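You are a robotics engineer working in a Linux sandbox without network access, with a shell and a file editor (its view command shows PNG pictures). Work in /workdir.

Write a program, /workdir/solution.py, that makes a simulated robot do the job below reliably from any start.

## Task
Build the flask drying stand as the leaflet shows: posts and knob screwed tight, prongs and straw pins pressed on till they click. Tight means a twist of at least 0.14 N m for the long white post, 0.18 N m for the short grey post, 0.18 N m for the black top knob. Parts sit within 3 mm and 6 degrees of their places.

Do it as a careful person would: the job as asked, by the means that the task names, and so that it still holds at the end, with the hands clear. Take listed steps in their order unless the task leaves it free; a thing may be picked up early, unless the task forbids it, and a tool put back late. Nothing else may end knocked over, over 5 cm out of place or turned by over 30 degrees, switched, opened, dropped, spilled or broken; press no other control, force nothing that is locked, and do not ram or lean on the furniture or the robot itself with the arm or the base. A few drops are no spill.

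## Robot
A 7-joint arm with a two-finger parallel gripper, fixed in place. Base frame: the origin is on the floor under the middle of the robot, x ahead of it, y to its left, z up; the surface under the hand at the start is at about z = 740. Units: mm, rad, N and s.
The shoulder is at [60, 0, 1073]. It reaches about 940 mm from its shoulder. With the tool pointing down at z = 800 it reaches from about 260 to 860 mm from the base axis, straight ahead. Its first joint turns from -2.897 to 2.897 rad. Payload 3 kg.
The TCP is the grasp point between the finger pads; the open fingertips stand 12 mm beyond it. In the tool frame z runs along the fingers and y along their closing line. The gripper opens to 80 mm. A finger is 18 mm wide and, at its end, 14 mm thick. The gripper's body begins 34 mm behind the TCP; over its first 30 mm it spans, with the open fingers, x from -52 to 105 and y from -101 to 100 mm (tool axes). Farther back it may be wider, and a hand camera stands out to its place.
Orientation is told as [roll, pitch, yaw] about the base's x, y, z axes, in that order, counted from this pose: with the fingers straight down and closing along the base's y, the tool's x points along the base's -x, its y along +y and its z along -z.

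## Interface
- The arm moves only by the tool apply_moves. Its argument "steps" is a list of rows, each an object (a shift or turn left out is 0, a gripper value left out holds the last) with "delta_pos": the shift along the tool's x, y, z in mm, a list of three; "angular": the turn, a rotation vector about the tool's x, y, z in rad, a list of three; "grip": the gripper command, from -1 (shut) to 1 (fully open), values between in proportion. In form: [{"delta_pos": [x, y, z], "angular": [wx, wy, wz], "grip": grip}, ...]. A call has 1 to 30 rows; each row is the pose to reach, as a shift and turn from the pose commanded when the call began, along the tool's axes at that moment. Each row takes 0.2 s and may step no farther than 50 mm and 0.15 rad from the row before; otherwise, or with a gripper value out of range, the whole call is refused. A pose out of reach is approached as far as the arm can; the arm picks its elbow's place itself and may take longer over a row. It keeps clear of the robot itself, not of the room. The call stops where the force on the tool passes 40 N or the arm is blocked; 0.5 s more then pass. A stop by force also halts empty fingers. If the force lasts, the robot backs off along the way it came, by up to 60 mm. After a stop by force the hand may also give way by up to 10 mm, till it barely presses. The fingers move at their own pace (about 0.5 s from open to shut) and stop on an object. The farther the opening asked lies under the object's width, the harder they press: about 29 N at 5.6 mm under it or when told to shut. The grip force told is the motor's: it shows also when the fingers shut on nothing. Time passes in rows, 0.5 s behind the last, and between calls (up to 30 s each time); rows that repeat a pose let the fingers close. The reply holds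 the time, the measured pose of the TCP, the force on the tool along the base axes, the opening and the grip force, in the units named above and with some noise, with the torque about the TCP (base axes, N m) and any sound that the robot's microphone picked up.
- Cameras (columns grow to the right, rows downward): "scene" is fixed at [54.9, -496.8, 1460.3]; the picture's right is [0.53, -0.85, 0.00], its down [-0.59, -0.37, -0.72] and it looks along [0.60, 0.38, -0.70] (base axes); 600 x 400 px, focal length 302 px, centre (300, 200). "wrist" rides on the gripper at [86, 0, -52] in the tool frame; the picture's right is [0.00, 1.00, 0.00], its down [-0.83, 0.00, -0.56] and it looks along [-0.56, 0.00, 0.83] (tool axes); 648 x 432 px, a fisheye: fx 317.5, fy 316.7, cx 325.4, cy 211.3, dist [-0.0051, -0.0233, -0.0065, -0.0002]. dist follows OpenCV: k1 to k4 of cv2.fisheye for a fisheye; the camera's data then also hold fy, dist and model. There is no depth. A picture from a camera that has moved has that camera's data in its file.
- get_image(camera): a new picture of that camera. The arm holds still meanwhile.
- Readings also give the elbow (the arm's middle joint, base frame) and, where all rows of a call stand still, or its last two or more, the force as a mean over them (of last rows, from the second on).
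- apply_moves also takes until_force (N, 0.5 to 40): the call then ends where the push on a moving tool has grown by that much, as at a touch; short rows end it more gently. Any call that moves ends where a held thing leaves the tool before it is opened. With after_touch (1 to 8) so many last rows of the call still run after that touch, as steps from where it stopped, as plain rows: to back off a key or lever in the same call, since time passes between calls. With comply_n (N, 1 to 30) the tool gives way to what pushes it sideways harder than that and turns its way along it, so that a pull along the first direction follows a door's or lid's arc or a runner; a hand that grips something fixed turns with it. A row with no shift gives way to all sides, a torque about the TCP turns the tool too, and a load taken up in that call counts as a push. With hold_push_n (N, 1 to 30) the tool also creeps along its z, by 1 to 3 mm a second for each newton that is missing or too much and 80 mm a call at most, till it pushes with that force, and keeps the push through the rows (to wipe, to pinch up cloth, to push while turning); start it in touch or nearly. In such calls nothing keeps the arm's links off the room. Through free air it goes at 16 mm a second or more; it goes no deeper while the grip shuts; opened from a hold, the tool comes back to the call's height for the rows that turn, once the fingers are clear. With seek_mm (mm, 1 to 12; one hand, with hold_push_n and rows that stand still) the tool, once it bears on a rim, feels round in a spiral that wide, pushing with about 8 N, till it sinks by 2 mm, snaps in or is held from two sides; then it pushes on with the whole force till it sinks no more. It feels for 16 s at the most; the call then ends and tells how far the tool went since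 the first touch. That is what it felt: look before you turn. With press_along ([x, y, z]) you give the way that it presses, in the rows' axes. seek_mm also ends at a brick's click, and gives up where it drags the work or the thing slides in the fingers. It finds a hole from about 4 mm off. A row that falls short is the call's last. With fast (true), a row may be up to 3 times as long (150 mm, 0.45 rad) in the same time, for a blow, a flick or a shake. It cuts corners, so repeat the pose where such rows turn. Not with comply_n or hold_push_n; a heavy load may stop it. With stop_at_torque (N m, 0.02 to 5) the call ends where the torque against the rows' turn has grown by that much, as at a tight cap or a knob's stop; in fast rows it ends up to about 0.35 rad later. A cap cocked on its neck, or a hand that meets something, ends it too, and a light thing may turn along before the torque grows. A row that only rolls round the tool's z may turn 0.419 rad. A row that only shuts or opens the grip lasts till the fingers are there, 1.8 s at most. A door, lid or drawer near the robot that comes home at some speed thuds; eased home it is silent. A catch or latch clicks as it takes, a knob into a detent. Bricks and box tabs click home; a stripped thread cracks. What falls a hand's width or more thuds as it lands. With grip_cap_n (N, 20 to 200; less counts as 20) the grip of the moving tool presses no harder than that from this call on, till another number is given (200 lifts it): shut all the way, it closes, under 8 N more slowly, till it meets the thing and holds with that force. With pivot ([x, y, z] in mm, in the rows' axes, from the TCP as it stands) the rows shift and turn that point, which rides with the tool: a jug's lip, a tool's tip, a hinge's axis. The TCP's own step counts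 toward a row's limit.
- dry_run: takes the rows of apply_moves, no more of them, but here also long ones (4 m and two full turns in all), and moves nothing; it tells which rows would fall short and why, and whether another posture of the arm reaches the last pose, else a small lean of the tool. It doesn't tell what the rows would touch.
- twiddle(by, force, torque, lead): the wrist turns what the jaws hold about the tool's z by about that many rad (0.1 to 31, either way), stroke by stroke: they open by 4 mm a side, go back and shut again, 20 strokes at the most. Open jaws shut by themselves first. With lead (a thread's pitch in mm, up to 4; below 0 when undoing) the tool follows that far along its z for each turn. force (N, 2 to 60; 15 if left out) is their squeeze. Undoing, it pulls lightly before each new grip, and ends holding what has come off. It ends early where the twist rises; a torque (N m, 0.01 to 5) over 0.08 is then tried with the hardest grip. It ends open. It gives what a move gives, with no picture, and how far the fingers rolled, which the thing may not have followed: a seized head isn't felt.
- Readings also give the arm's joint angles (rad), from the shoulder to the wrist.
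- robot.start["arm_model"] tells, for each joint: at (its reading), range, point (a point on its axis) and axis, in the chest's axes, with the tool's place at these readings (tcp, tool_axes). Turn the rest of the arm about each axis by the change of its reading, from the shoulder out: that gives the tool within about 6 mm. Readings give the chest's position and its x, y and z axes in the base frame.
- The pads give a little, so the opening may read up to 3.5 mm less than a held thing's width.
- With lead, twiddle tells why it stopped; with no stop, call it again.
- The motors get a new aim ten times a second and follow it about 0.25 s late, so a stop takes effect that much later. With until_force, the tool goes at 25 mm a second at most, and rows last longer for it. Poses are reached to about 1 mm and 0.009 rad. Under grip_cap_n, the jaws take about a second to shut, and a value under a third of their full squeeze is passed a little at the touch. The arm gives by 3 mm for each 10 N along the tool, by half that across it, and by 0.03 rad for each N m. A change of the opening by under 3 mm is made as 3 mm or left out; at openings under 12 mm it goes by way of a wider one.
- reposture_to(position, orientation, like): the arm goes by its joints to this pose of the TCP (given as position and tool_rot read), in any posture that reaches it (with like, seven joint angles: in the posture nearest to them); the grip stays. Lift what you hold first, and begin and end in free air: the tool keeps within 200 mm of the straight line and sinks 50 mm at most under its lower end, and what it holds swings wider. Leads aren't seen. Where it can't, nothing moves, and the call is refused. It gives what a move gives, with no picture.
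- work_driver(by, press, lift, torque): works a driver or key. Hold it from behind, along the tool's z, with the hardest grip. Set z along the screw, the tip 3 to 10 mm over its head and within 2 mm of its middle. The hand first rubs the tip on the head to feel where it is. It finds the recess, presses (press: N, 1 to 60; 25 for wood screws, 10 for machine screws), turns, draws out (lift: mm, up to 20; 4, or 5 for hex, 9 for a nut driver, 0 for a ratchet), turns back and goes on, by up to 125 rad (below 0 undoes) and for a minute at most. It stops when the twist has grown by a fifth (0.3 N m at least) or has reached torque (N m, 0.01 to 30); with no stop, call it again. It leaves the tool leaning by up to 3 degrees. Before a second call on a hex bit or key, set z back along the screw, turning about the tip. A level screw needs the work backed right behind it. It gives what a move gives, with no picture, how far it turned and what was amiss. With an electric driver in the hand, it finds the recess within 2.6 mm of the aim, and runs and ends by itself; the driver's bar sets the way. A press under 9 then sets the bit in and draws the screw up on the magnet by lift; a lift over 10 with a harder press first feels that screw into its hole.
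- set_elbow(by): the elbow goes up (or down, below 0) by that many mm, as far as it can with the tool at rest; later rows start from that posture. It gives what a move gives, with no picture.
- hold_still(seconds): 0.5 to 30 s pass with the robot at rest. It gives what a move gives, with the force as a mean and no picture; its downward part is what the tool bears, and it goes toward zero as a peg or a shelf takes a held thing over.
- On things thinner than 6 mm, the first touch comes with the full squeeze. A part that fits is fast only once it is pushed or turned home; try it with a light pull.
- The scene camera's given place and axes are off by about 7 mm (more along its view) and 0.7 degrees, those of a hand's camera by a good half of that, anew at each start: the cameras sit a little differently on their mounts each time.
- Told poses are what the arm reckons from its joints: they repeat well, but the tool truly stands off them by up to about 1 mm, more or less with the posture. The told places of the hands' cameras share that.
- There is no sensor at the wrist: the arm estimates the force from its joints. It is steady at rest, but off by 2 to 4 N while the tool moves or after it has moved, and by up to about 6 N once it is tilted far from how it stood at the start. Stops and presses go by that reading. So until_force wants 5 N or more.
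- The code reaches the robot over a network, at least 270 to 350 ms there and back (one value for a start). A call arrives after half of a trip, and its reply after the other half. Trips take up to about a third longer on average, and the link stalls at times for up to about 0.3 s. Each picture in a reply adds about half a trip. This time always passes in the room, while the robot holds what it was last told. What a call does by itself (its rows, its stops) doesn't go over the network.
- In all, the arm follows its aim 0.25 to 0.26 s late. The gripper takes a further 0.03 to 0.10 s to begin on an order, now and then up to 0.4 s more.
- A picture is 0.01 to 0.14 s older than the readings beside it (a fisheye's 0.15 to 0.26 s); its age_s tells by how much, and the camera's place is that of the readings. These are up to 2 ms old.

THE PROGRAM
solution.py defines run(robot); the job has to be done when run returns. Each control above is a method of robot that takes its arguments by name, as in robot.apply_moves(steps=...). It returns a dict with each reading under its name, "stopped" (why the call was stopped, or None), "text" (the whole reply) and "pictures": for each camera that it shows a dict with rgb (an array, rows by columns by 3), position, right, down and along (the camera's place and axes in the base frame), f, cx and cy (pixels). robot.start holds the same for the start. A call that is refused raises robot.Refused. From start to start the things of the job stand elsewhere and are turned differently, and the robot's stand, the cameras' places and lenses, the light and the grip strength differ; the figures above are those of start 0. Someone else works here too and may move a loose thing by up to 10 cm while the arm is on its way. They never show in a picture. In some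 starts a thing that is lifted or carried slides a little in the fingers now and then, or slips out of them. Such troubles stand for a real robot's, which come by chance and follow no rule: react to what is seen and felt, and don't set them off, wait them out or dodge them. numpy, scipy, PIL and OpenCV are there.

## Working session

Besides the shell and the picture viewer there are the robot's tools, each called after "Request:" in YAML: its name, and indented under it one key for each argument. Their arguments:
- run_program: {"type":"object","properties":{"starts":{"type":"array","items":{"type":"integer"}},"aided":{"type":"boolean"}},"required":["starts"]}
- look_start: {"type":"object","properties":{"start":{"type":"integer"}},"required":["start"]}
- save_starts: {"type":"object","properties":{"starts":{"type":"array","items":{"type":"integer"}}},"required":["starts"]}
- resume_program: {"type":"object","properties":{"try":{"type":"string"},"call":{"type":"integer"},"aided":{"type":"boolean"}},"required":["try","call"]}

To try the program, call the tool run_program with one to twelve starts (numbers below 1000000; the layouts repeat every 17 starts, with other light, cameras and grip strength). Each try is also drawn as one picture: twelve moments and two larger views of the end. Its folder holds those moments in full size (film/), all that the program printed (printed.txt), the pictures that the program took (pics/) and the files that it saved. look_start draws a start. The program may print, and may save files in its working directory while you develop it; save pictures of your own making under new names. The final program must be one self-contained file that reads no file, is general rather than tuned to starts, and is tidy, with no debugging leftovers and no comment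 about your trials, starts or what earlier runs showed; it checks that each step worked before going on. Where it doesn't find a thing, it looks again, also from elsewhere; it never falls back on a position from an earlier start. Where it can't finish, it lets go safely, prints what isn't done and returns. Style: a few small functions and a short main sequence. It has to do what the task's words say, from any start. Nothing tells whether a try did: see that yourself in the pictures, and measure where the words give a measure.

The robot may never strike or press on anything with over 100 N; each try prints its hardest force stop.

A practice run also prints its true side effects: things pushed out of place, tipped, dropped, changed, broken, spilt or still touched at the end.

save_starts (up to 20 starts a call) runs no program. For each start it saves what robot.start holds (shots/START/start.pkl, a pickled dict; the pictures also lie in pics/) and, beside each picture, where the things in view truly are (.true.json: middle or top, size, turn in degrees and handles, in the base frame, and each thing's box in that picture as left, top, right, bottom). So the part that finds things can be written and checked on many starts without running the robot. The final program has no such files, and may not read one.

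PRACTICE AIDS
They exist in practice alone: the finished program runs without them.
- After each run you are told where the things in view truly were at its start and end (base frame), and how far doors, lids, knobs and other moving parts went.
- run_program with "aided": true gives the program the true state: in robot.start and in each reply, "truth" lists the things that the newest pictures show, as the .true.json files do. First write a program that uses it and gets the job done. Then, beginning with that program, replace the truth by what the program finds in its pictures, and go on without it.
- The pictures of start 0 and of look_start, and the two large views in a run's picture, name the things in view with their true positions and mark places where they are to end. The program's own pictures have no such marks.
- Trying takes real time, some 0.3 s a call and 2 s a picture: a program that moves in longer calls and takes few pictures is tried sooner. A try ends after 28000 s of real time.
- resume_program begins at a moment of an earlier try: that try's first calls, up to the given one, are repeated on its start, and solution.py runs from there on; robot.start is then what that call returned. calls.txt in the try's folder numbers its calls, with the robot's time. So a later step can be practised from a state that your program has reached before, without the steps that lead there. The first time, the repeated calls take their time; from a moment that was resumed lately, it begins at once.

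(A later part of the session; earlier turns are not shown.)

```bash
cd /workdir; ls; ls runs tmp; cat lib0.py; cat arm1.py; cat solution.py | tail -50
```

```text
arm0.py
arm1.py
lib0.py
pics
runs
shots
solution.py
start0
tmp
runs:
002_start1
003_start0
004_start0
005_start0
006_start0
007_start0
008_start0
009_start0
010_start0
011_start1
011_start10
011_start11
011_start12
011_start2
011_start3
011_start4
011_start5
011_start6
011_start7
011_start8
011_start9

tmp:
a.png
b.png
ba.py
cal0.npy
crop.py
m1.py
m2.py
mont.py
ov.py
p0.png
p1.png
p10.png
p11.png
p12.png
p13.png
p14.png
p15.png
p2.png
p3.png
p4.png
p5.png
p6.png
p7.png
p8.png
p9.png
sc0.png
sc1.png
sc2.png
wr0.png
wr1.png
wr2.png
import numpy as np, cv2, pickle, time
from scipy.spatial.transform import Rotation as Rot
R0 = np.diag([-1.0, 1.0, -1.0])
def rot_of(rpy): return Rot.from_euler('xyz', rpy).as_matrix() @ R0
def rays(pic, uv):
    uv = np.atleast_2d(np.asarray(uv, float))
    x = (uv[:,0]-pic['cx'])/pic['f']; y = (uv[:,1]-pic['cy'])/pic.get('fy',pic['f'])
    if 'dist' in pic:
        k = pic['dist']; rd = np.hypot(x,y)+1e-12; th = rd.copy()
        for _ in range(8):
            t2 = th*th
            th -= (th*(1+t2*(k[0]+t2*(k[1]+t2*(k[2]+t2*k[3]))))-rd)/(1+t2*(3*k[0]+t2*(5*k[1]+t2*(7*k[2]+9*t2*k[3]))))
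        d = np.stack([x/rd*np.sin(th), y/rd*np.sin(th), np.cos(th)],1)
    else:
        d = np.stack([x,y,np.ones_like(x)],1); d /= np.linalg.norm(d,axis=1)[:,None]
    return d @ np.array([pic['right'],pic['down'],pic['along']])
def project(pic, P):
    P = np.asarray(P,float)
    q = (P-np.asarray(pic['position'])) @ np.array([pic['right'],pic['down'],pic['along']]).T
    if 'dist' in pic:
        k = pic['dist']; r = np.hypot(q[...,0],q[...,1])+1e-12; th = np.arctan2(r,q[...,2]); t2=th*th
        s = th*(1+t2*(k[0]+t2*(k[1]+t2*(k[2]+t2*k[3]))))/r
    else: s = 1/q[...,2]
    return np.stack([pic['cx']+pic['f']*q[...,0]*s, pic['cy']+pic.get('fy',pic['f'])*q[...,1]*s],-1)
def hit(pic, uv, z):
    d = rays(pic,uv); o = np.asarray(pic['position'])
    return o + d*((z-o[2])/d[:,2])[:,None]
def show(tag, r):
    print('--',tag,'t',r['time'],'p',r['position'],'rot',r['tool_rot'],'F',r['force'],'w',r['grip_width'],'j7',r['joint angles'][6], 'j3',r['joint angles'][2])
    known=('time','position','tool_rot','force:','wrist_torque','grip_width','grasp_force','joint angles','elbow','joints allow','chest','mean force')
    for l in r['text'].split('\n'):
        if not l.startswith(known): print('      |',l)
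    return r
def RR(yaw=0,pitch=0): return rot_of([0,pitch,yaw])
def gw(w): return float(np.clip(w/40-1,-1,1))
class Arm:
    def __init__(s, robot):
        s.r = robot; s.g = 1.0 if robot.start['grasp_force']<5 else -1; s.note(robot.start)
        if s.g>0: s.g=gw(robot.start['grip_width'])
    def note(s, rep):
        s.last = rep; s.p = np.array(rep['position'],float); s.R = rot_of(rep['tool_rot']); return rep
    def path(s, way, step=48, hold=1, **kw):
        "way: list of (p,R)"
        poses=[]; p,R=s.p,s.R
        for q,Q in way:
            q=np.asarray(q,float); Q=R if Q is None else Q
            w=Rot.from_matrix(R.T@Q).as_rotvec(); n=max(1,int(np.ceil(max(np.linalg.norm(q-p)/step,np.linalg.norm(w)/0.14))))
            poses+=[(p+(q-p)*i/n,R@Rot.from_rotvec(w*i/n).as_matrix()) for i in range(1,n+1)]; p,R=q,Q
        poses+=[poses[-1]]*hold
        while poses:
            st=[dict(delta_pos=(s.R.T@(q-s.p)).tolist(),angular=Rot.from_matrix(s.R.T@Q).as_rotvec().tolist(),grip=s.g) for q,Q in poses[:20]]
            poses=poses[20:]
            s.note(s.r.apply_moves(steps=st,**kw))
            if s.last['stopped']: break
        return s.last
    def go(s,p,R=None,**kw): return s.path([(p,R)],**kw)
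    def fine(s,p,R=None):
        R=s.R if R is None else R
        s.go(p,R,hold=2); 
        if np.linalg.norm(s.p-p)>0.4: s.go(p,R,hold=2)
        return s.last
    def rel(s,rows,**kw):
        st=[dict(delta_pos=list(map(float,r[:3])),angular=[0,0,float(r[3]) if len(r)>3 else 0],grip=s.g) for r in rows]
        return s.note(s.r.apply_moves(steps=st,**kw))
    def grip(s,g,**kw):
        s.g=g; return s.rel([(0,0,0)],**kw)
    def turn(s,by,**kw):
        n=int(np.ceil(abs(by)/0.4)); return s.rel([(0,0,0,by*(i+1)/n) for i in range(n)],**kw)
def truth(a,name,near=None):
    near=a.p if near is None else near
    T=[t for t in a.r.get_image(camera='wrist').get('truth',[]) if name in t['name']]
    if T:
        t=min(T,key=lambda t:np.linalg.norm(np.array(t['centre'][:2])-near[:2])); print('   TRUTH',t['name'],t['centre'],t['yaw'],t['tilt'],t['foot_top_z']); return t
def pick(a,xy,z,w,yaw=0,pitch=0,top=1000):
    R=RR(yaw,pitch); a.g=gw(w)
    a.path([([*a.p[:2],max(a.p[2],top)],None),([*xy,top],R),([*xy,z+30],R)])
    a.fine([*xy,z],R); show('shut',a.grip(-1))
def carry(a,p,R=None,top=1000):
    a.path([([*a.p[:2],top],None),([*p[:2],top],R),([*p[:2],p[2]+10],R)]); return a.fine(p,R)
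def touch(a,d,f=6,**kw):
    n=int(np.ceil(d/4)); v=a.R.T@[0,0,-1.]
    return a.rel([v*d*(i+1)/n for i in range(n)],until_force=f,**kw)
def screw(a,name,w,strokes):
    for k in range(strokes):
        a.grip(gw(w)); a.turn(-3.0-a.last['joint angles'][6]+0.2); a.grip(-1); show('turn',a.turn(4.6)); truth(a,name)
    a.grip(gw(w)); a.turn(-a.last['joint angles'][6])
B=np.array([723.3,-20.0]); S=B+[41.5,0]
        poses+=[poses[-1]]*hold
        while poses:
            st=[dict(delta_pos=(s.R.T@(q-s.p)).tolist(),angular=Rot.from_matrix(s.R.T@Q).as_rotvec().tolist(),grip=s.g) for q,Q in poses[:20]]
            poses=poses[20:]
            s.note(s.r.apply_moves(steps=st,**kw))
            if s.last['stopped']: break
        return s.last
    def go(s,p,R=None,**kw): return s.path([(p,R)],**kw)
    def fine(s,p,R=None):
        R=s.R if R is None else R
        s.go(p,R,hold=2); 
        if np.linalg.norm(s.p-p)>0.4: s.go(p,R,hold=2)
        return s.last
    def rel(s,rows,**kw):
        st=[dict(delta_pos=list(map(float,r[:3])),angular=[0,0,float(r[3]) if len(r)>3 else 0],grip=s.g) for r in rows]
        return s.note(s.r.apply_moves(steps=st,**kw))
    def grip(s,g,**kw):
        s.g=g; return s.rel([(0,0,0)],**kw)
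    def turn(s,by,**kw):
        n=int(np.ceil(abs(by)/0.4)); return s.rel([(0,0,0,by*(i+1)/n) for i in range(n)],**kw)
def truth(a,name,near=None):
    near=a.p if near is None else near
    T=[t for t in a.r.get_image(camera='wrist').get('truth',[]) if name in t['name']]
    if T:
        t=min(T,key=lambda t:np.linalg.norm(np.array(t['centre'][:2])-near[:2])); print('   TRUTH',t['name'],t['centre'],t['yaw'],t['tilt'],t['foot_top_z']); return t
def pick(a,xy,z,w,yaw=0,pitch=0,top=1000):
    R=RR(yaw,pitch); a.g=gw(w)
    a.path([([*a.p[:2],max(a.p[2],top)],None),([*xy,top],R),([*xy,z+30],R)])
    a.fine([*xy,z],R); show('shut',a.grip(-1))
def carry(a,p,R=None,top=1000):
    a.path([([*a.p[:2],top],None),([*p[:2],top],R),([*p[:2],p[2]+10],R)]); return a.fine(p,R)
def touch(a,d,f=6,**kw):
    n=int(np.ceil(d/4)); v=a.R.T@[0,0,-1.]
    return a.rel([v*d*(i+1)/n for i in range(n)],until_force=f,**kw)
def screw(a,name,w,strokes):
    for k in range(strokes):
        a.grip(gw(w)); a.turn(-3.0-a.last['joint angles'][6]+0.2); a.grip(-1); show('turn',a.turn(4.6)); truth(a,name)
    a.grip(gw(w)); a.turn(-a.last['joint angles'][6])
B=np.array([723.3,-20.0]); S=B+[41.5,0]
def run(robot):
    a = Arm(robot); P=[]
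    def snap():
        p=dict(robot.get_image(camera='wrist')['pictures']['wrist']); p['tcp']=a.p.copy(); p['R']=a.R.copy(); P.append(p); print(a.last['time'],a.last['position'],a.last['joint angles'])
    s=1 if a.p[1]>0 else -1
    for x,y,pitch in [(500,330*s,0.3),(520,0,0.3),(500,-330*s,0.3),(660,-330*s,0),(680,0,0),(660,330*s,0)]:
        a.go([x,y,1080],RR(0,pitch),hold=2); snap()
    B=np.array([725,-20,778.])
    for yaw,pitch,d in [(0,-0.2,280),(1.4,0.15,270),(-1.4,0.15,270),(0,0.3,220)]:
        R=RR(yaw,pitch); a.go(B-d*R@np.array([-0.43,0,0.9])-R@np.array([86,0,-52.]),R,hold=2); snap()
    pickle.dump(P,open('P.pkl','wb'))
```

```bash
cd /workdir; cat tmp/crop.py; cat tmp/ba.py; cat tmp/mont.py; ls shots/0 shots/0/pics; cat shots/0/pics/*scene*.true.json | head -c 3000
```

```text
import sys; sys.path.insert(0,'/workdir')
from lib0 import *
def virt(pic,t,half=60,n=360):
    # upright pinhole view aimed at t, +-half mm at t
    o=np.asarray(pic['position']); t=np.asarray(t,float); d=t-o; d/=np.linalg.norm(d)
    r=np.cross(d,[0,0,1.]); r/=np.linalg.norm(r); dn=np.cross(d,r)
    g=(np.arange(n)-(n-1)/2)*2*half/n
    P=t+g[None,:,None]*r+g[:,None,None]*dn
    uv=project(pic,P).astype(np.float32)
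    return cv2.remap(pic['rgb'],uv[...,0],uv[...,1],cv2.INTER_CUBIC)
def grid(L,c):
    L=list(L)
    while len(L)%c: L.append(L[0]*0)
    return np.vstack([np.hstack(L[i:i+c]) for i in range(0,len(L),c)])
def save(n,im): cv2.imwrite('/workdir/tmp/'+n+'.png',im[...,::-1])
def ortho(pic,c,z,hx,hy,res,yaw=0):
    # rows: +x at top ; columns: +y at left
    u=np.arange(hx,-hx-1e-6,-res); v=np.arange(hy,-hy-1e-6,-res)
    U,V=np.meshgrid(u,v,indexing='ij'); cs,sn=np.cos(yaw),np.sin(yaw)
    P=np.stack([c[0]+cs*U-sn*V,c[1]+sn*U+cs*V,np.full_like(U,z)],-1)
    uv=project(pic,P).astype(np.float32)
    return cv2.remap(pic['rgb'],uv[...,0],uv[...,1],cv2.INTER_CUBIC)
from crop import *
from scipy.optimize import least_squares
from scipy import ndimage as ni
P=pickle.load(open('../runs/005_start0/P.pkl','rb'))
def corr(p,c):
    A=np.array([p['right'],p['down'],p['along']]).T
    U,_,Vt=np.linalg.svd(A); A=U@Vt
    q=dict(p); q['position']=p['position']+A@c[:3]; B=A@Rot.from_rotvec(c[3:6]).as_matrix()
    q['right'],q['down'],q['along']=B.T; return q
if __name__=='__main__':
  obs=[]
  res=0.25;c=(725,-16)
  for k,p in enumerate(P[:9]):
    o=ortho(p,c,775,30,75,res).astype(float).mean(2)
    bg=ni.grey_closing(o,size=(1,21)); d=1-o/bg
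    prof=d[80:150].mean(0); 
    from scipy.signal import find_peaks
    pk,_=find_peaks(ni.gaussian_filter1d(prof,2),height=0.25,distance=20)
    assert len(pk)==13,(k,pk)
    for i,j in enumerate(pk):
        col=d[:,j-8:j+9].sum(1); lev=np.median(col[80:150])
        top=120
        while col[top]>lev/2: top-=1
        top=top+(lev/2-col[top])/(col[top+1]-col[top])
        bot=120
        while col[bot]>lev/2 and bot<len(col)-1: bot+=1
        bot=bot-(lev/2-col[bot])/(col[bot-1]-col[bot])
        rr=np.arange(int(top)+8,int(top)+110); w=np.clip(d[rr,j-10:j+11]-0.05,0,1); cc=(w*np.arange(j-10,j+11)).sum(1)/w.sum(1)
        f=np.polyfit(rr,cc,1)
        for e,r in enumerate((top,bot)):
            if e==1 and 2<i<10: continue
            X=np.array([c[0]+30-r*res,c[1]+75-np.polyval(f,r)*res,775])
            obs.append((k,i,e,*project(p,X)))
  obs=np.array(obs)
  def model(x,i,e):
    u=(0.5-e)*x[4]; v=(6-i)*x[5]; cs,sn=np.cos(x[3]),np.sin(x[3])
    return np.stack([x[0]+cs*u-sn*v,x[1]+sn*u+cs*v,x[2]+0*u],-1)
  def f(x):
    r=[]
    for k in range(9):
        o=obs[obs[:,0]==k]; r.append(project(corr(P[k],x[6:]),model(x,o[:,1],o[:,2]))-o[:,3:])
    return np.concatenate(r).ravel()
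  s=least_squares(f,[725,-16,775,0,35,9.4,0,0,0,0,0,0],loss='soft_l1',f_scale=0.3,x_scale=[1,1,1,.01,1,.1,1,1,1,.01,.01,.01])
  np.set_printoptions(suppress=True,precision=4)
  print(s.x, np.std(s.fun)); print(np.sqrt(np.diag(np.linalg.inv(s.jac.T@s.jac)))*0.3)
  r=s.fun.reshape(-1,2)
  for k in range(9): print(k,r[obs[:,0]==k].mean(0),r[obs[:,0]==k].std(0))
  np.save('cal0.npy',s.x)
import sys,glob,cv2,numpy as np
run=sys.argv[1]; fs=sorted(glob.glob(f'/workdir/runs/{run}*/pics/*_wrist.png'))
idx=eval(sys.argv[2]) if len(sys.argv)>2 else range(len(fs))
c=int(sys.argv[3]) if len(sys.argv)>3 else 3
L=[]
for i in idx:
    im=cv2.imread(fs[i])[::-1,::-1].copy(); cv2.putText(im,f'{i}:'+fs[i].split('/')[-1][:4],(5,20),0,0.6,(0,255,255),2); L.append(im)
while len(L)%c: L.append(L[0]*0)
cv2.imwrite('/workdir/tmp/a.png',np.vstack([np.hstack(L[i:i+c]) for i in range(0,len(L),c)]))
shots/0:
pics
start.pkl

shots/0/pics:
000_scene.json
000_scene.png
000_scene.true.json
000_wrist.json
000_wrist.png
000_wrist.true.json
{"time_s": 0.0, "things": [{"name": "white drip tray", "centre": [501.0, 343.0, 750.0], "size": [122.0, 135.0, 20.0], "yaw": 53.0, "tilt": 0, "foot_top_z": [740.0, 760.0], "box": [156, 170, 196, 200]}, {"name": "green prong tip", "centre": [877.0, 295.0, 752.0], "size": [21.0, 21.0, 24.0], "yaw": -163.0, "tilt": 0, "foot_top_z": [740.0, 764.0]}, {"name": "green prong tip", "centre": [721.0, 297.0, 752.0], "size": [21.0, 21.0, 24.0], "yaw": -58.0, "tilt": 0, "foot_top_z": [740.0, 764.0], "box": [225, 153, 231, 160]}, {"name": "green prong tip", "centre": [649.0, -299.0, 752.0], "size": [21.0, 21.0, 24.0], "yaw": 76.0, "tilt": 0, "foot_top_z": [740.0, 764.0], "box": [353, 224, 361, 232]}, {"name": "green prong tip", "centre": [548.0, 51.0, 752.0], "size": [21.0, 21.0, 24.0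], "yaw": 33.0, "tilt": 0, "foot_top_z": [740.0, 764.0], "box": [244, 202, 251, 210]}, {"name": "brush cup", "centre": [781.0, 181.0, 776.0], "size": [46.0, 46.0, 72.0], "yaw": 166.0, "tilt": 0, "foot_top_z": [740.0, 812.0], "box": [252, 142, 266, 163]}, {"name": "green lid dish", "centre": [539.0, -73.0, 750.0], "size": [96.0, 96.0, 20.0], "yaw": -103.0, "tilt": 0, "foot_top_z": [740.0, 760.0], "box": [261, 211, 291, 235]}, {"name": "seal hanger", "centre": [742.0, -319.0, 750.0], "size": [90.0, 78.0, 20.0], "yaw": 48.0, "tilt": 0, "foot_top_z": [740.0, 760.0], "box": [359, 203, 386, 224]}, {"name": "flask prong", "centre": [578.0, 171.0, 809.0], "size": [30.0, 30.0, 139.0], "yaw": 19.0, "tilt": 0, "foot_top_z": [740.0, 879.0], "box": [218, 158, 231, 193]}, {"name": "flask prong", "centre": [787.0, 279.0, 809.0], "size": [30.0, 30.0, 139.0], "yaw": 68.0, "tilt": 0, "foot_top_z": [740.0, 879.0], "box": [235, 121, 246, 154]}, {"name": "flask prong", "centre": [539.0, -266.0, 809.0], "size": [30.0, 30.0, 139.0], "yaw": 100.0, "tilt": 0, "foot_top_z": [740.0, 879.0], "box": [325, 217, 336, 254]}, {"name": "flask prong", "centre": [487.0, -398.0, 809.0], "size": [30.0, 30.0, 139.0], "yaw": 78.0, "tilt": 0, "foot_top_z": [740.0, 879.0], "box": [360, 253, 375, 290]}, {"name": "straw pin", "centre": [671.0, 197.0, 790.0], "size": [23.0, 23.0, 100.0], "yaw": -56.0, "tilt": 0, "foot_top_z": [740.0, 840.0], "box": [234, 152, 242, 176]}, {"name": "straw pin", "centre": [718.0, 249.0, 790.0], "size": [23.0, 23.0, 100.0], "yaw": -124.0, "tilt": 0, "foot_top_z": [740.0, 840.0], "box": [232, 142, 239, 165]}, {"name": "long white post", "centre": [624.0, -439.0, 795.0], "size": [28.0, 28.0, 110.0], "yaw": 20.0, "tilt": 0, "foot_top_z": [740.0, 850.0], "box": [393, 230, 408, 260]}, {"name":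 "short grey post", "centre": [650.0, -209.0, 782.0], "size": [28.0, 28.0, 84.0], "yaw": -50.0, "tilt": 0, "foot_top_z": [740.0, 824.0], "box": [327, 199, 336, 222]}]}
```

```bash
cd /workdir; python3 tmp/mont.py 011_start1/ "range(10)" 3 2>&1; python3 - <<'E'
import glob
print(glob.glob('/workdir/runs/011_start1/*'))
E
```

```text
Traceback (most recent call last):
  File "/workdir/tmp/mont.py", line 7, in <module>
    im=cv2.imread(fs[i])[::-1,::-1].copy(); cv2.putText(im,f'{i}:'+fs[i].split('/')[-1][:4],(5,20),0,0.6,(0,255,255),2); L.append(im)
                  ~~^^^
IndexError: list index out of range
['/workdir/runs/011_start1/film', '/workdir/runs/011_start1/calls.txt', '/workdir/runs/011_start1/solution.py', '/workdir/runs/011_start1/P.pkl', '/workdir/runs/011_start1/printed.txt', '/workdir/runs/011_start1/pics', '/workdir/runs/011_start1/film.png']
```

View /workdir/start0/pics/000_scene.png

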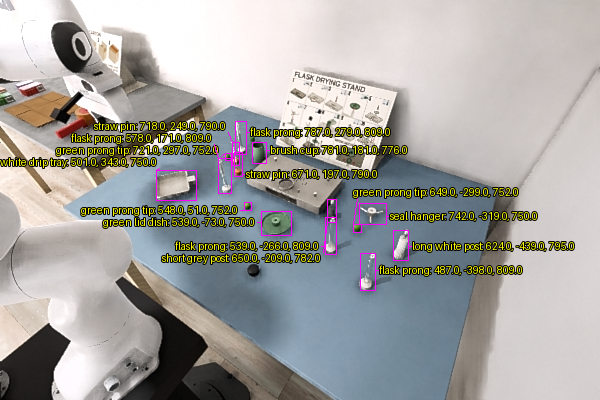

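```bash
cd /workdir; cat > tmp/pm.py <<'E'
import sys,pickle,cv2,numpy as np
P=pickle.load(open(sys.argv[1],'rb')); idx=eval(sys.argv[2]); c=int(sys.argv[3]) if len(sys.argv)>3 else 3
L=[]
for i in idx:
    im=P[i]['rgb'][::-1,::-1,::-1].copy(); cv2.putText(im,f'{i}',(5,20),0,0.6,(0,255,255),2); L.append(im)
while len(L)%c: L.append(L[0]*0)
cv2.imwrite('/workdir/tmp/a.png',np.vstack([np.hstack(L[i:i+c]) for i in range(0,len(L),c)]))
E
python3 tmp/pm.py runs/011_start1/P.pkl "range(9)" 3; ls runs/011_start1/pics
```

```text
000_scene.json
000_scene.png
000_wrist.json
000_wrist.png
002_wrist.json
002_wrist.png
004_wrist.json
004_wrist.png
007_wrist.json
007_wrist.png
010_wrist.json
010_wrist.png
012_wrist.json
012_wrist.png
015_wrist.json
015_wrist.png
017_wrist.json
017_wrist.png
020_wrist.json
020_wrist.png
024_wrist.json
024_wrist.png
027_wrist.json
027_wrist.png
```

View /workdir/tmp/a.png

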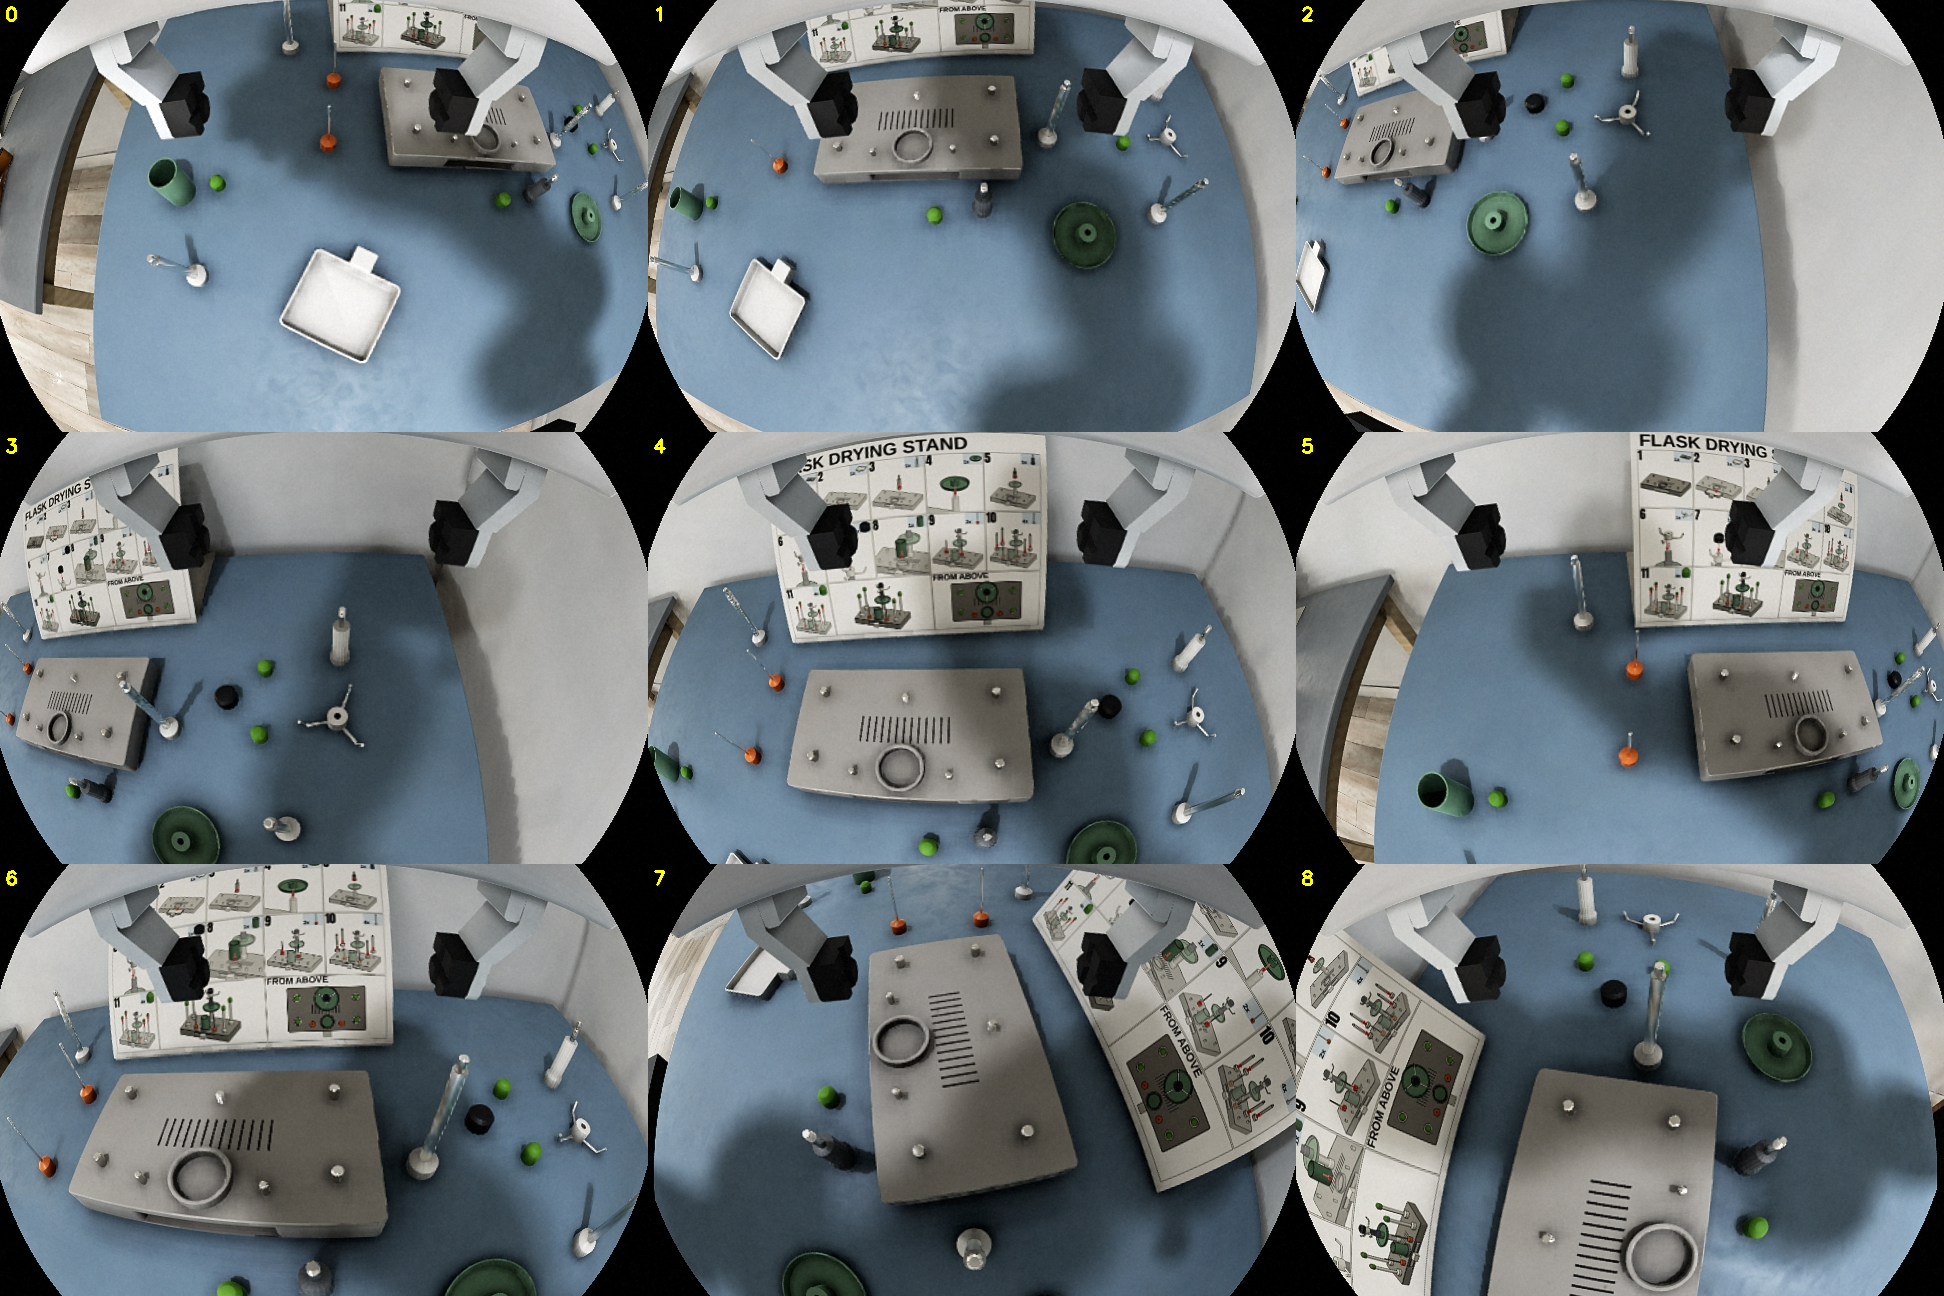

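```bash
cd /workdir; ls runs/005_start0; grep -n -i "knob" runs/*/printed.txt | head; cat runs/010_start0/solution.py | tail -25; cat runs/010_start0/printed.txt | tail -40
```

```text
P.pkl
calls.txt
film
film.png
pics
printed.txt
solution.py
    if T:
        t=min(T,key=lambda t:np.linalg.norm(np.array(t['centre'][:2])-near[:2])); print('   TRUTH',t['name'],t['centre'],t['yaw'],t['tilt'],t['foot_top_z']); return t
def pick(a,xy,z,w,yaw=0,pitch=0,top=1000):
    R=RR(yaw,pitch); a.g=gw(w)
    a.path([([*a.p[:2],max(a.p[2],top)],None),([*xy,top],R),([*xy,z+30],R)])
    a.fine([*xy,z],R); show('shut',a.grip(-1))
def carry(a,p,R=None,top=1000):
    a.path([([*a.p[:2],top],None),([*p[:2],top],R),([*p[:2],p[2]+10],R)]); return a.fine(p,R)
def touch(a,d,f=6,**kw):
    n=int(np.ceil(d/4)); v=a.R.T@[0,0,-1.]
    return a.rel([v*d*(i+1)/n for i in range(n)],until_force=f,**kw)
def screw(a,name,w,strokes):
    for k in range(strokes):
        a.grip(gw(w)); a.turn(-3.0-a.last['joint angles'][6]+0.2); a.grip(-1); show('turn',a.turn(4.6)); truth(a,name)
    a.grip(gw(w)); a.turn(-a.last['joint angles'][6])
B=np.array([723.3,-20.0]); S=B+[41.5,0]
def run(robot):
    a = Arm(robot)
    for off in ((0,0),(0.7,0.7),(-1,0),(0,1.5),(0,-1.5),(2,0),(-2.5,0),(0,3.5)):
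        print('=====',off)
        a.go([*a.p[:2],873]); show('above',a.fine(np.array([*S+off,872.5]),RR()))
        show('down',a.rel([(0,0,1.5*i) for i in range(1,11)],until_force=10))
        if a.p[2]>866:
            show('seek',a.rel([(0,0,0)]*2,hold_push_n=8,seek_mm=4))
        truth(a,'long')
      | the tool went since the first touch: [-4.1, 0.4, -46.9]
      | stopped in row 2: it sank and bears again, or is held from two sides; the commanded pose is now the measured one
   TRUTH long white post [783.0, -20.0, 837.0] 10.0 0 [782.0, 892.0]
===== (0, 1.5)
-- above t 146.6 p [764.8, -18.7, 872.2] rot [0.004, 0.003, -0.002] F [0.5, 1.6, -1.8] w 0.0 j7 0.412 j3 -2.19
-- down t 148.4 p [764.9, -18.7, 872.1] rot [0.004, 0.001, -0.004] F [-0.9, 1.4, -1.3] w 0.0 j7 0.412 j3 -2.189
      | stopped in row 5: the force on the tool changed by as much as was asked; the commanded pose now lies on the row's line, as far along as the tool got
-- seek t 156.1 p [759.9, -18.0, 825.5] rot [0.003, -0.021, -0.003] F [-0.2, -0.7, -0.7] w 0.0 j7 0.454 j3 -2.225
      | the tool went since the first touch: [-5.2, 0.4, -46.7]
      | stopped in row 2: it sank and bears again, or is held from two sides; the commanded pose is now the measured one
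   TRUTH long white post [783.0, -20.0, 837.0] 11.0 0 [782.0, 892.0]
===== (0, -1.5)
-- above t 160.8 p [765.3, -21.6, 872.3] rot [0.002, -0.002, 0.005] F [-1.1, 0.3, -0.8] w 0.0 j7 0.408 j3 -2.173
-- down t 162.7 p [765.3, -21.5, 872.3] rot [0.002, -0.002, 0.005] F [-2.0, -0.6, -0.3] w 0.0 j7 0.41 j3 -2.171
      | stopped in row 5: the force on the tool changed by as much as was asked; the commanded pose now lies on the row's line, as far along as the tool got
-- seek t 170.0 p [761.3, -23.7, 825.6] rot [0.005, -0.021, 0.003] F [0.5, 0.5, 0.2] w 0.0 j7 0.442 j3 -2.21
      | the tool went since the first touch: [-4.0, -2.2, -46.7]
      | stopped in row 2: it sank and bears again, or is held from two sides; the commanded pose is now the measured one
   TRUTH long white post [783.0, -20.0, 837.0] 12.0 0 [782.0, 892.0]
===== (2, 0)
-- above t 173.3 p [766.5, -20.0, 872.5] rot [0.003, -0.002, 0.004] F [-0.6, -0.2, -1.6] w 0.0 j7 0.417 j3 -2.157
-- down t 175.2 p [767.5, -19.9, 872.3] rot [0.002, -0.002, 0.004] F [-0.5, -0.1, -1.1] w 0.0 j7 0.417 j3 -2.157
      | stopped in row 5: the force on the tool changed by as much as was asked; the commanded pose now lies on the row's line, as far along as the tool got
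-- seek t 192.6 p [767.7, -19.4, 873.4] rot [-0.005, -0.006, -0.007] F [-0.7, -0.6, 6.2] w 0.0 j7 0.436 j3 -2.149
      | the tool went since the first touch: [0.2, 0.5, 1.0]
   TRUTH long white post [782.0, -17.0, 837.0] 15.0 4 [781.0, 893.0]
===== (-2.5, 0)
-- above t 197.4 p [762.6, -20.4, 872.4] rot [0.003, 0.004, 0.0] F [-1.5, 0.6, 7.9] w 0.0 j7 0.428 j3 -2.142
-- down t 199.4 p [762.3, -20.6, 872.3] rot [0.002, -0.005, -0.002] F [-0.8, 0.5, -0.8] w 0.0 j7 0.435 j3 -2.14
      | stopped in row 5: the force on the tool changed by as much as was asked; the commanded pose now lies on the row's line, as far along as the tool got
-- seek t 216.8 p [762.2, -19.8, 872.1] rot [0.004, -0.002, 0.002] F [-0.3, -0.4, 6.0] w 0.0 j7 0.436 j3 -2.128
      | the tool went since the first touch: [-0.4, 0.5, 0.1]
   TRUTH long white post [780.0, -20.0, 837.0] 11.0 3 [782.0, 893.0]
===== (0, 3.5)
-- above t 220.1 p [764.5, -16.6, 872.6] rot [-0.005, 0.003, 0.0] F [-0.6, -0.6, 5.7] w 0.0 j7 0.44 j3 -2.131
-- down t 222.2 p [765.4, -17.0, 872.5] rot [-0.003, 0.0, -0.002] F [0.5, -0.1, 1.3] w 0.0 j7 0.442 j3 -2.131
      | stopped in row 6: the force on the tool changed by as much as was asked; the commanded pose now lies on the row's line, as far along as the tool got
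-- seek t 239.7 p [763.9, -16.0, 872.4] rot [0.0, 0.0, -0.021] F [-0.8, 0.2, 5.4] w 0.0 j7 0.466 j3 -2.119
      | the tool went since the first touch: [-0.7, 0.4, 0.0]
   TRUTH long white post [782.0, -20.0, 837.0] 7.0 1 [782.0, 892.0]
```

Request:
save_starts:
  starts: [17,34,18]

```text
shots/17: start.pkl, pics/000_scene.true.json, pics/000_wrist.true.json
shots/34: start.pkl, pics/000_scene.true.json, pics/000_wrist.true.json
shots/18: start.pkl, pics/000_scene.true.json, pics/000_wrist.true.json
```

```bash
cd /workdir; python3 - <<'E'
import json,pickle
for s in (0,17,34,1,18):
    T=json.load(open(f'shots/{s}/pics/000_scene.true.json'))['things']
    d=pickle.load(open(f'shots/{s}/start.pkl','rb'))
    print(s,d['position'],[(t['name'][-6:],t['centre'][:2],t['yaw']) for t in T[:8]])
E
cd tmp; python3 - <<'E'
from crop import *
P=pickle.load(open('../runs/005_start0/P.pkl','rb'))
import numpy as np
print([ (i,np.round(p['position'])) for i,p in enumerate(P)])
E
```

```text
0 [374.8, 305.4, 1066.1] [('p tray', [501.0, 343.0], 53.0), ('ng tip', [877.0, 295.0], -163.0), ('ng tip', [721.0, 297.0], -58.0), ('ng tip', [649.0, -299.0], 76.0), ('ng tip', [548.0, 51.0], 33.0), ('sh cup', [781.0, 181.0], 166.0), ('d dish', [539.0, -73.0], -103.0), ('hanger', [742.0, -319.0], 48.0)]
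17 [398.1, 277.6, 1014.6] [('p tray', [501.0, 343.0], 53.0), ('ng tip', [877.0, 295.0], -163.0), ('ng tip', [721.0, 297.0], -58.0), ('ng tip', [649.0, -300.0], 76.0), ('ng tip', [548.0, 51.0], 33.0), ('sh cup', [781.0, 181.0], 166.0), ('d dish', [539.0, -73.0], -103.0), ('hanger', [741.0, -319.0], 48.0)]
34 [386.3, -1.4, 1091.9] [('p tray', [501.0, 343.0], 53.0), ('ng tip', [877.0, 295.0], -163.0), ('ng tip', [721.0, 297.0], -58.0), ('ng tip', [649.0, -299.0], 76.0), ('ng tip', [548.0, 51.0], 33.0), ('sh cup', [781.0, 181.0], 166.0), ('d dish', [539.0, -73.0], -103.0), ('hanger', [742.0, -319.0], 48.0)]
1 [461.0, 169.3, 1038.7] [('p tray', [453.0, 302.0], 62.0), ('ng tip', [585.0, 50.0], -109.0), ('ng tip', [615.0, 481.0], -41.0), ('ng tip', [706.0, -247.0], -160.0), ('ng tip', [806.0, -247.0], -13.0), ('sh cup', [607.0, 541.0], 95.0), ('d dish', [556.0, -157.0], 163.0), ('hanger', [739.0, -351.0], 68.0)]
18 [445.4, -22.4, 997.8] [('p tray', [453.0, 302.0], 62.0), ('ng tip', [585.0, 50.0], -109.0), ('ng tip', [615.0, 481.0], -41.0), ('ng tip', [706.0, -247.0], -160.0), ('ng tip', [806.0, -247.0], -13.0), ('sh cup', [607.0, 541.0], 95.0), ('d dish', [556.0, -157.0], 163.0), ('hanger', [739.0, -352.0], 68.0)]
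[(0, array([ 604.,  -51., 1045.])), (1, array([649., -50., 956.])), (2, array([562., -50., 927.])), (3, array([717., -50., 992.])), (4, array([ 669., -118.,  973.])), (5, array([ 735., -146.,  973.])), (6, array([668.,  18., 974.])), (7, array([734.,  44., 973.])), (8, array([722., -35., 950.])), (9, array([468., 343., 986.])), (10, array([270., 343., 916.])), (11, array([441., 497., 930.])), (12, array([640., 197., 984.])), (13, array([468., 197., 916.])), (14, array([616., 335., 931.])), (15, array([722., 203., 978.])), (16, array([578., 181., 916.])), (17, array([726., 320., 930.])), (18, array([549., 170., 983.])), (19, array([403., 170., 916.])), (20, array([530., 294., 933.])), (21, array([505., -75., 983.])), (22, array([308., -72., 916.])), (23, array([478.,  81., 929.])), (24, array([ 386., -131.,  983.])), (25, array([ 241., -130.,  938.])), (26, array([360.,  24., 930.])), (27, array([ 620., -210.,  984.])), (28, array([ 459., -209.,  917.])), (29, array([599., -80., 930.])), (30, array([ 686., -288.,  978.])), (31, array([ 511., -319.,  917.])), (32, array([ 681., -165.,  928.])), (33, array([ 600., -409.,  980.])), (34, array([ 471., -356.,  915.])), (35, array([ 641., -309.,  932.])), (36, array([ 463., -385.,  983.])), (37, array([ 345., -321.,  917.])), (38, array([ 502., -277.,  932.]))]
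```

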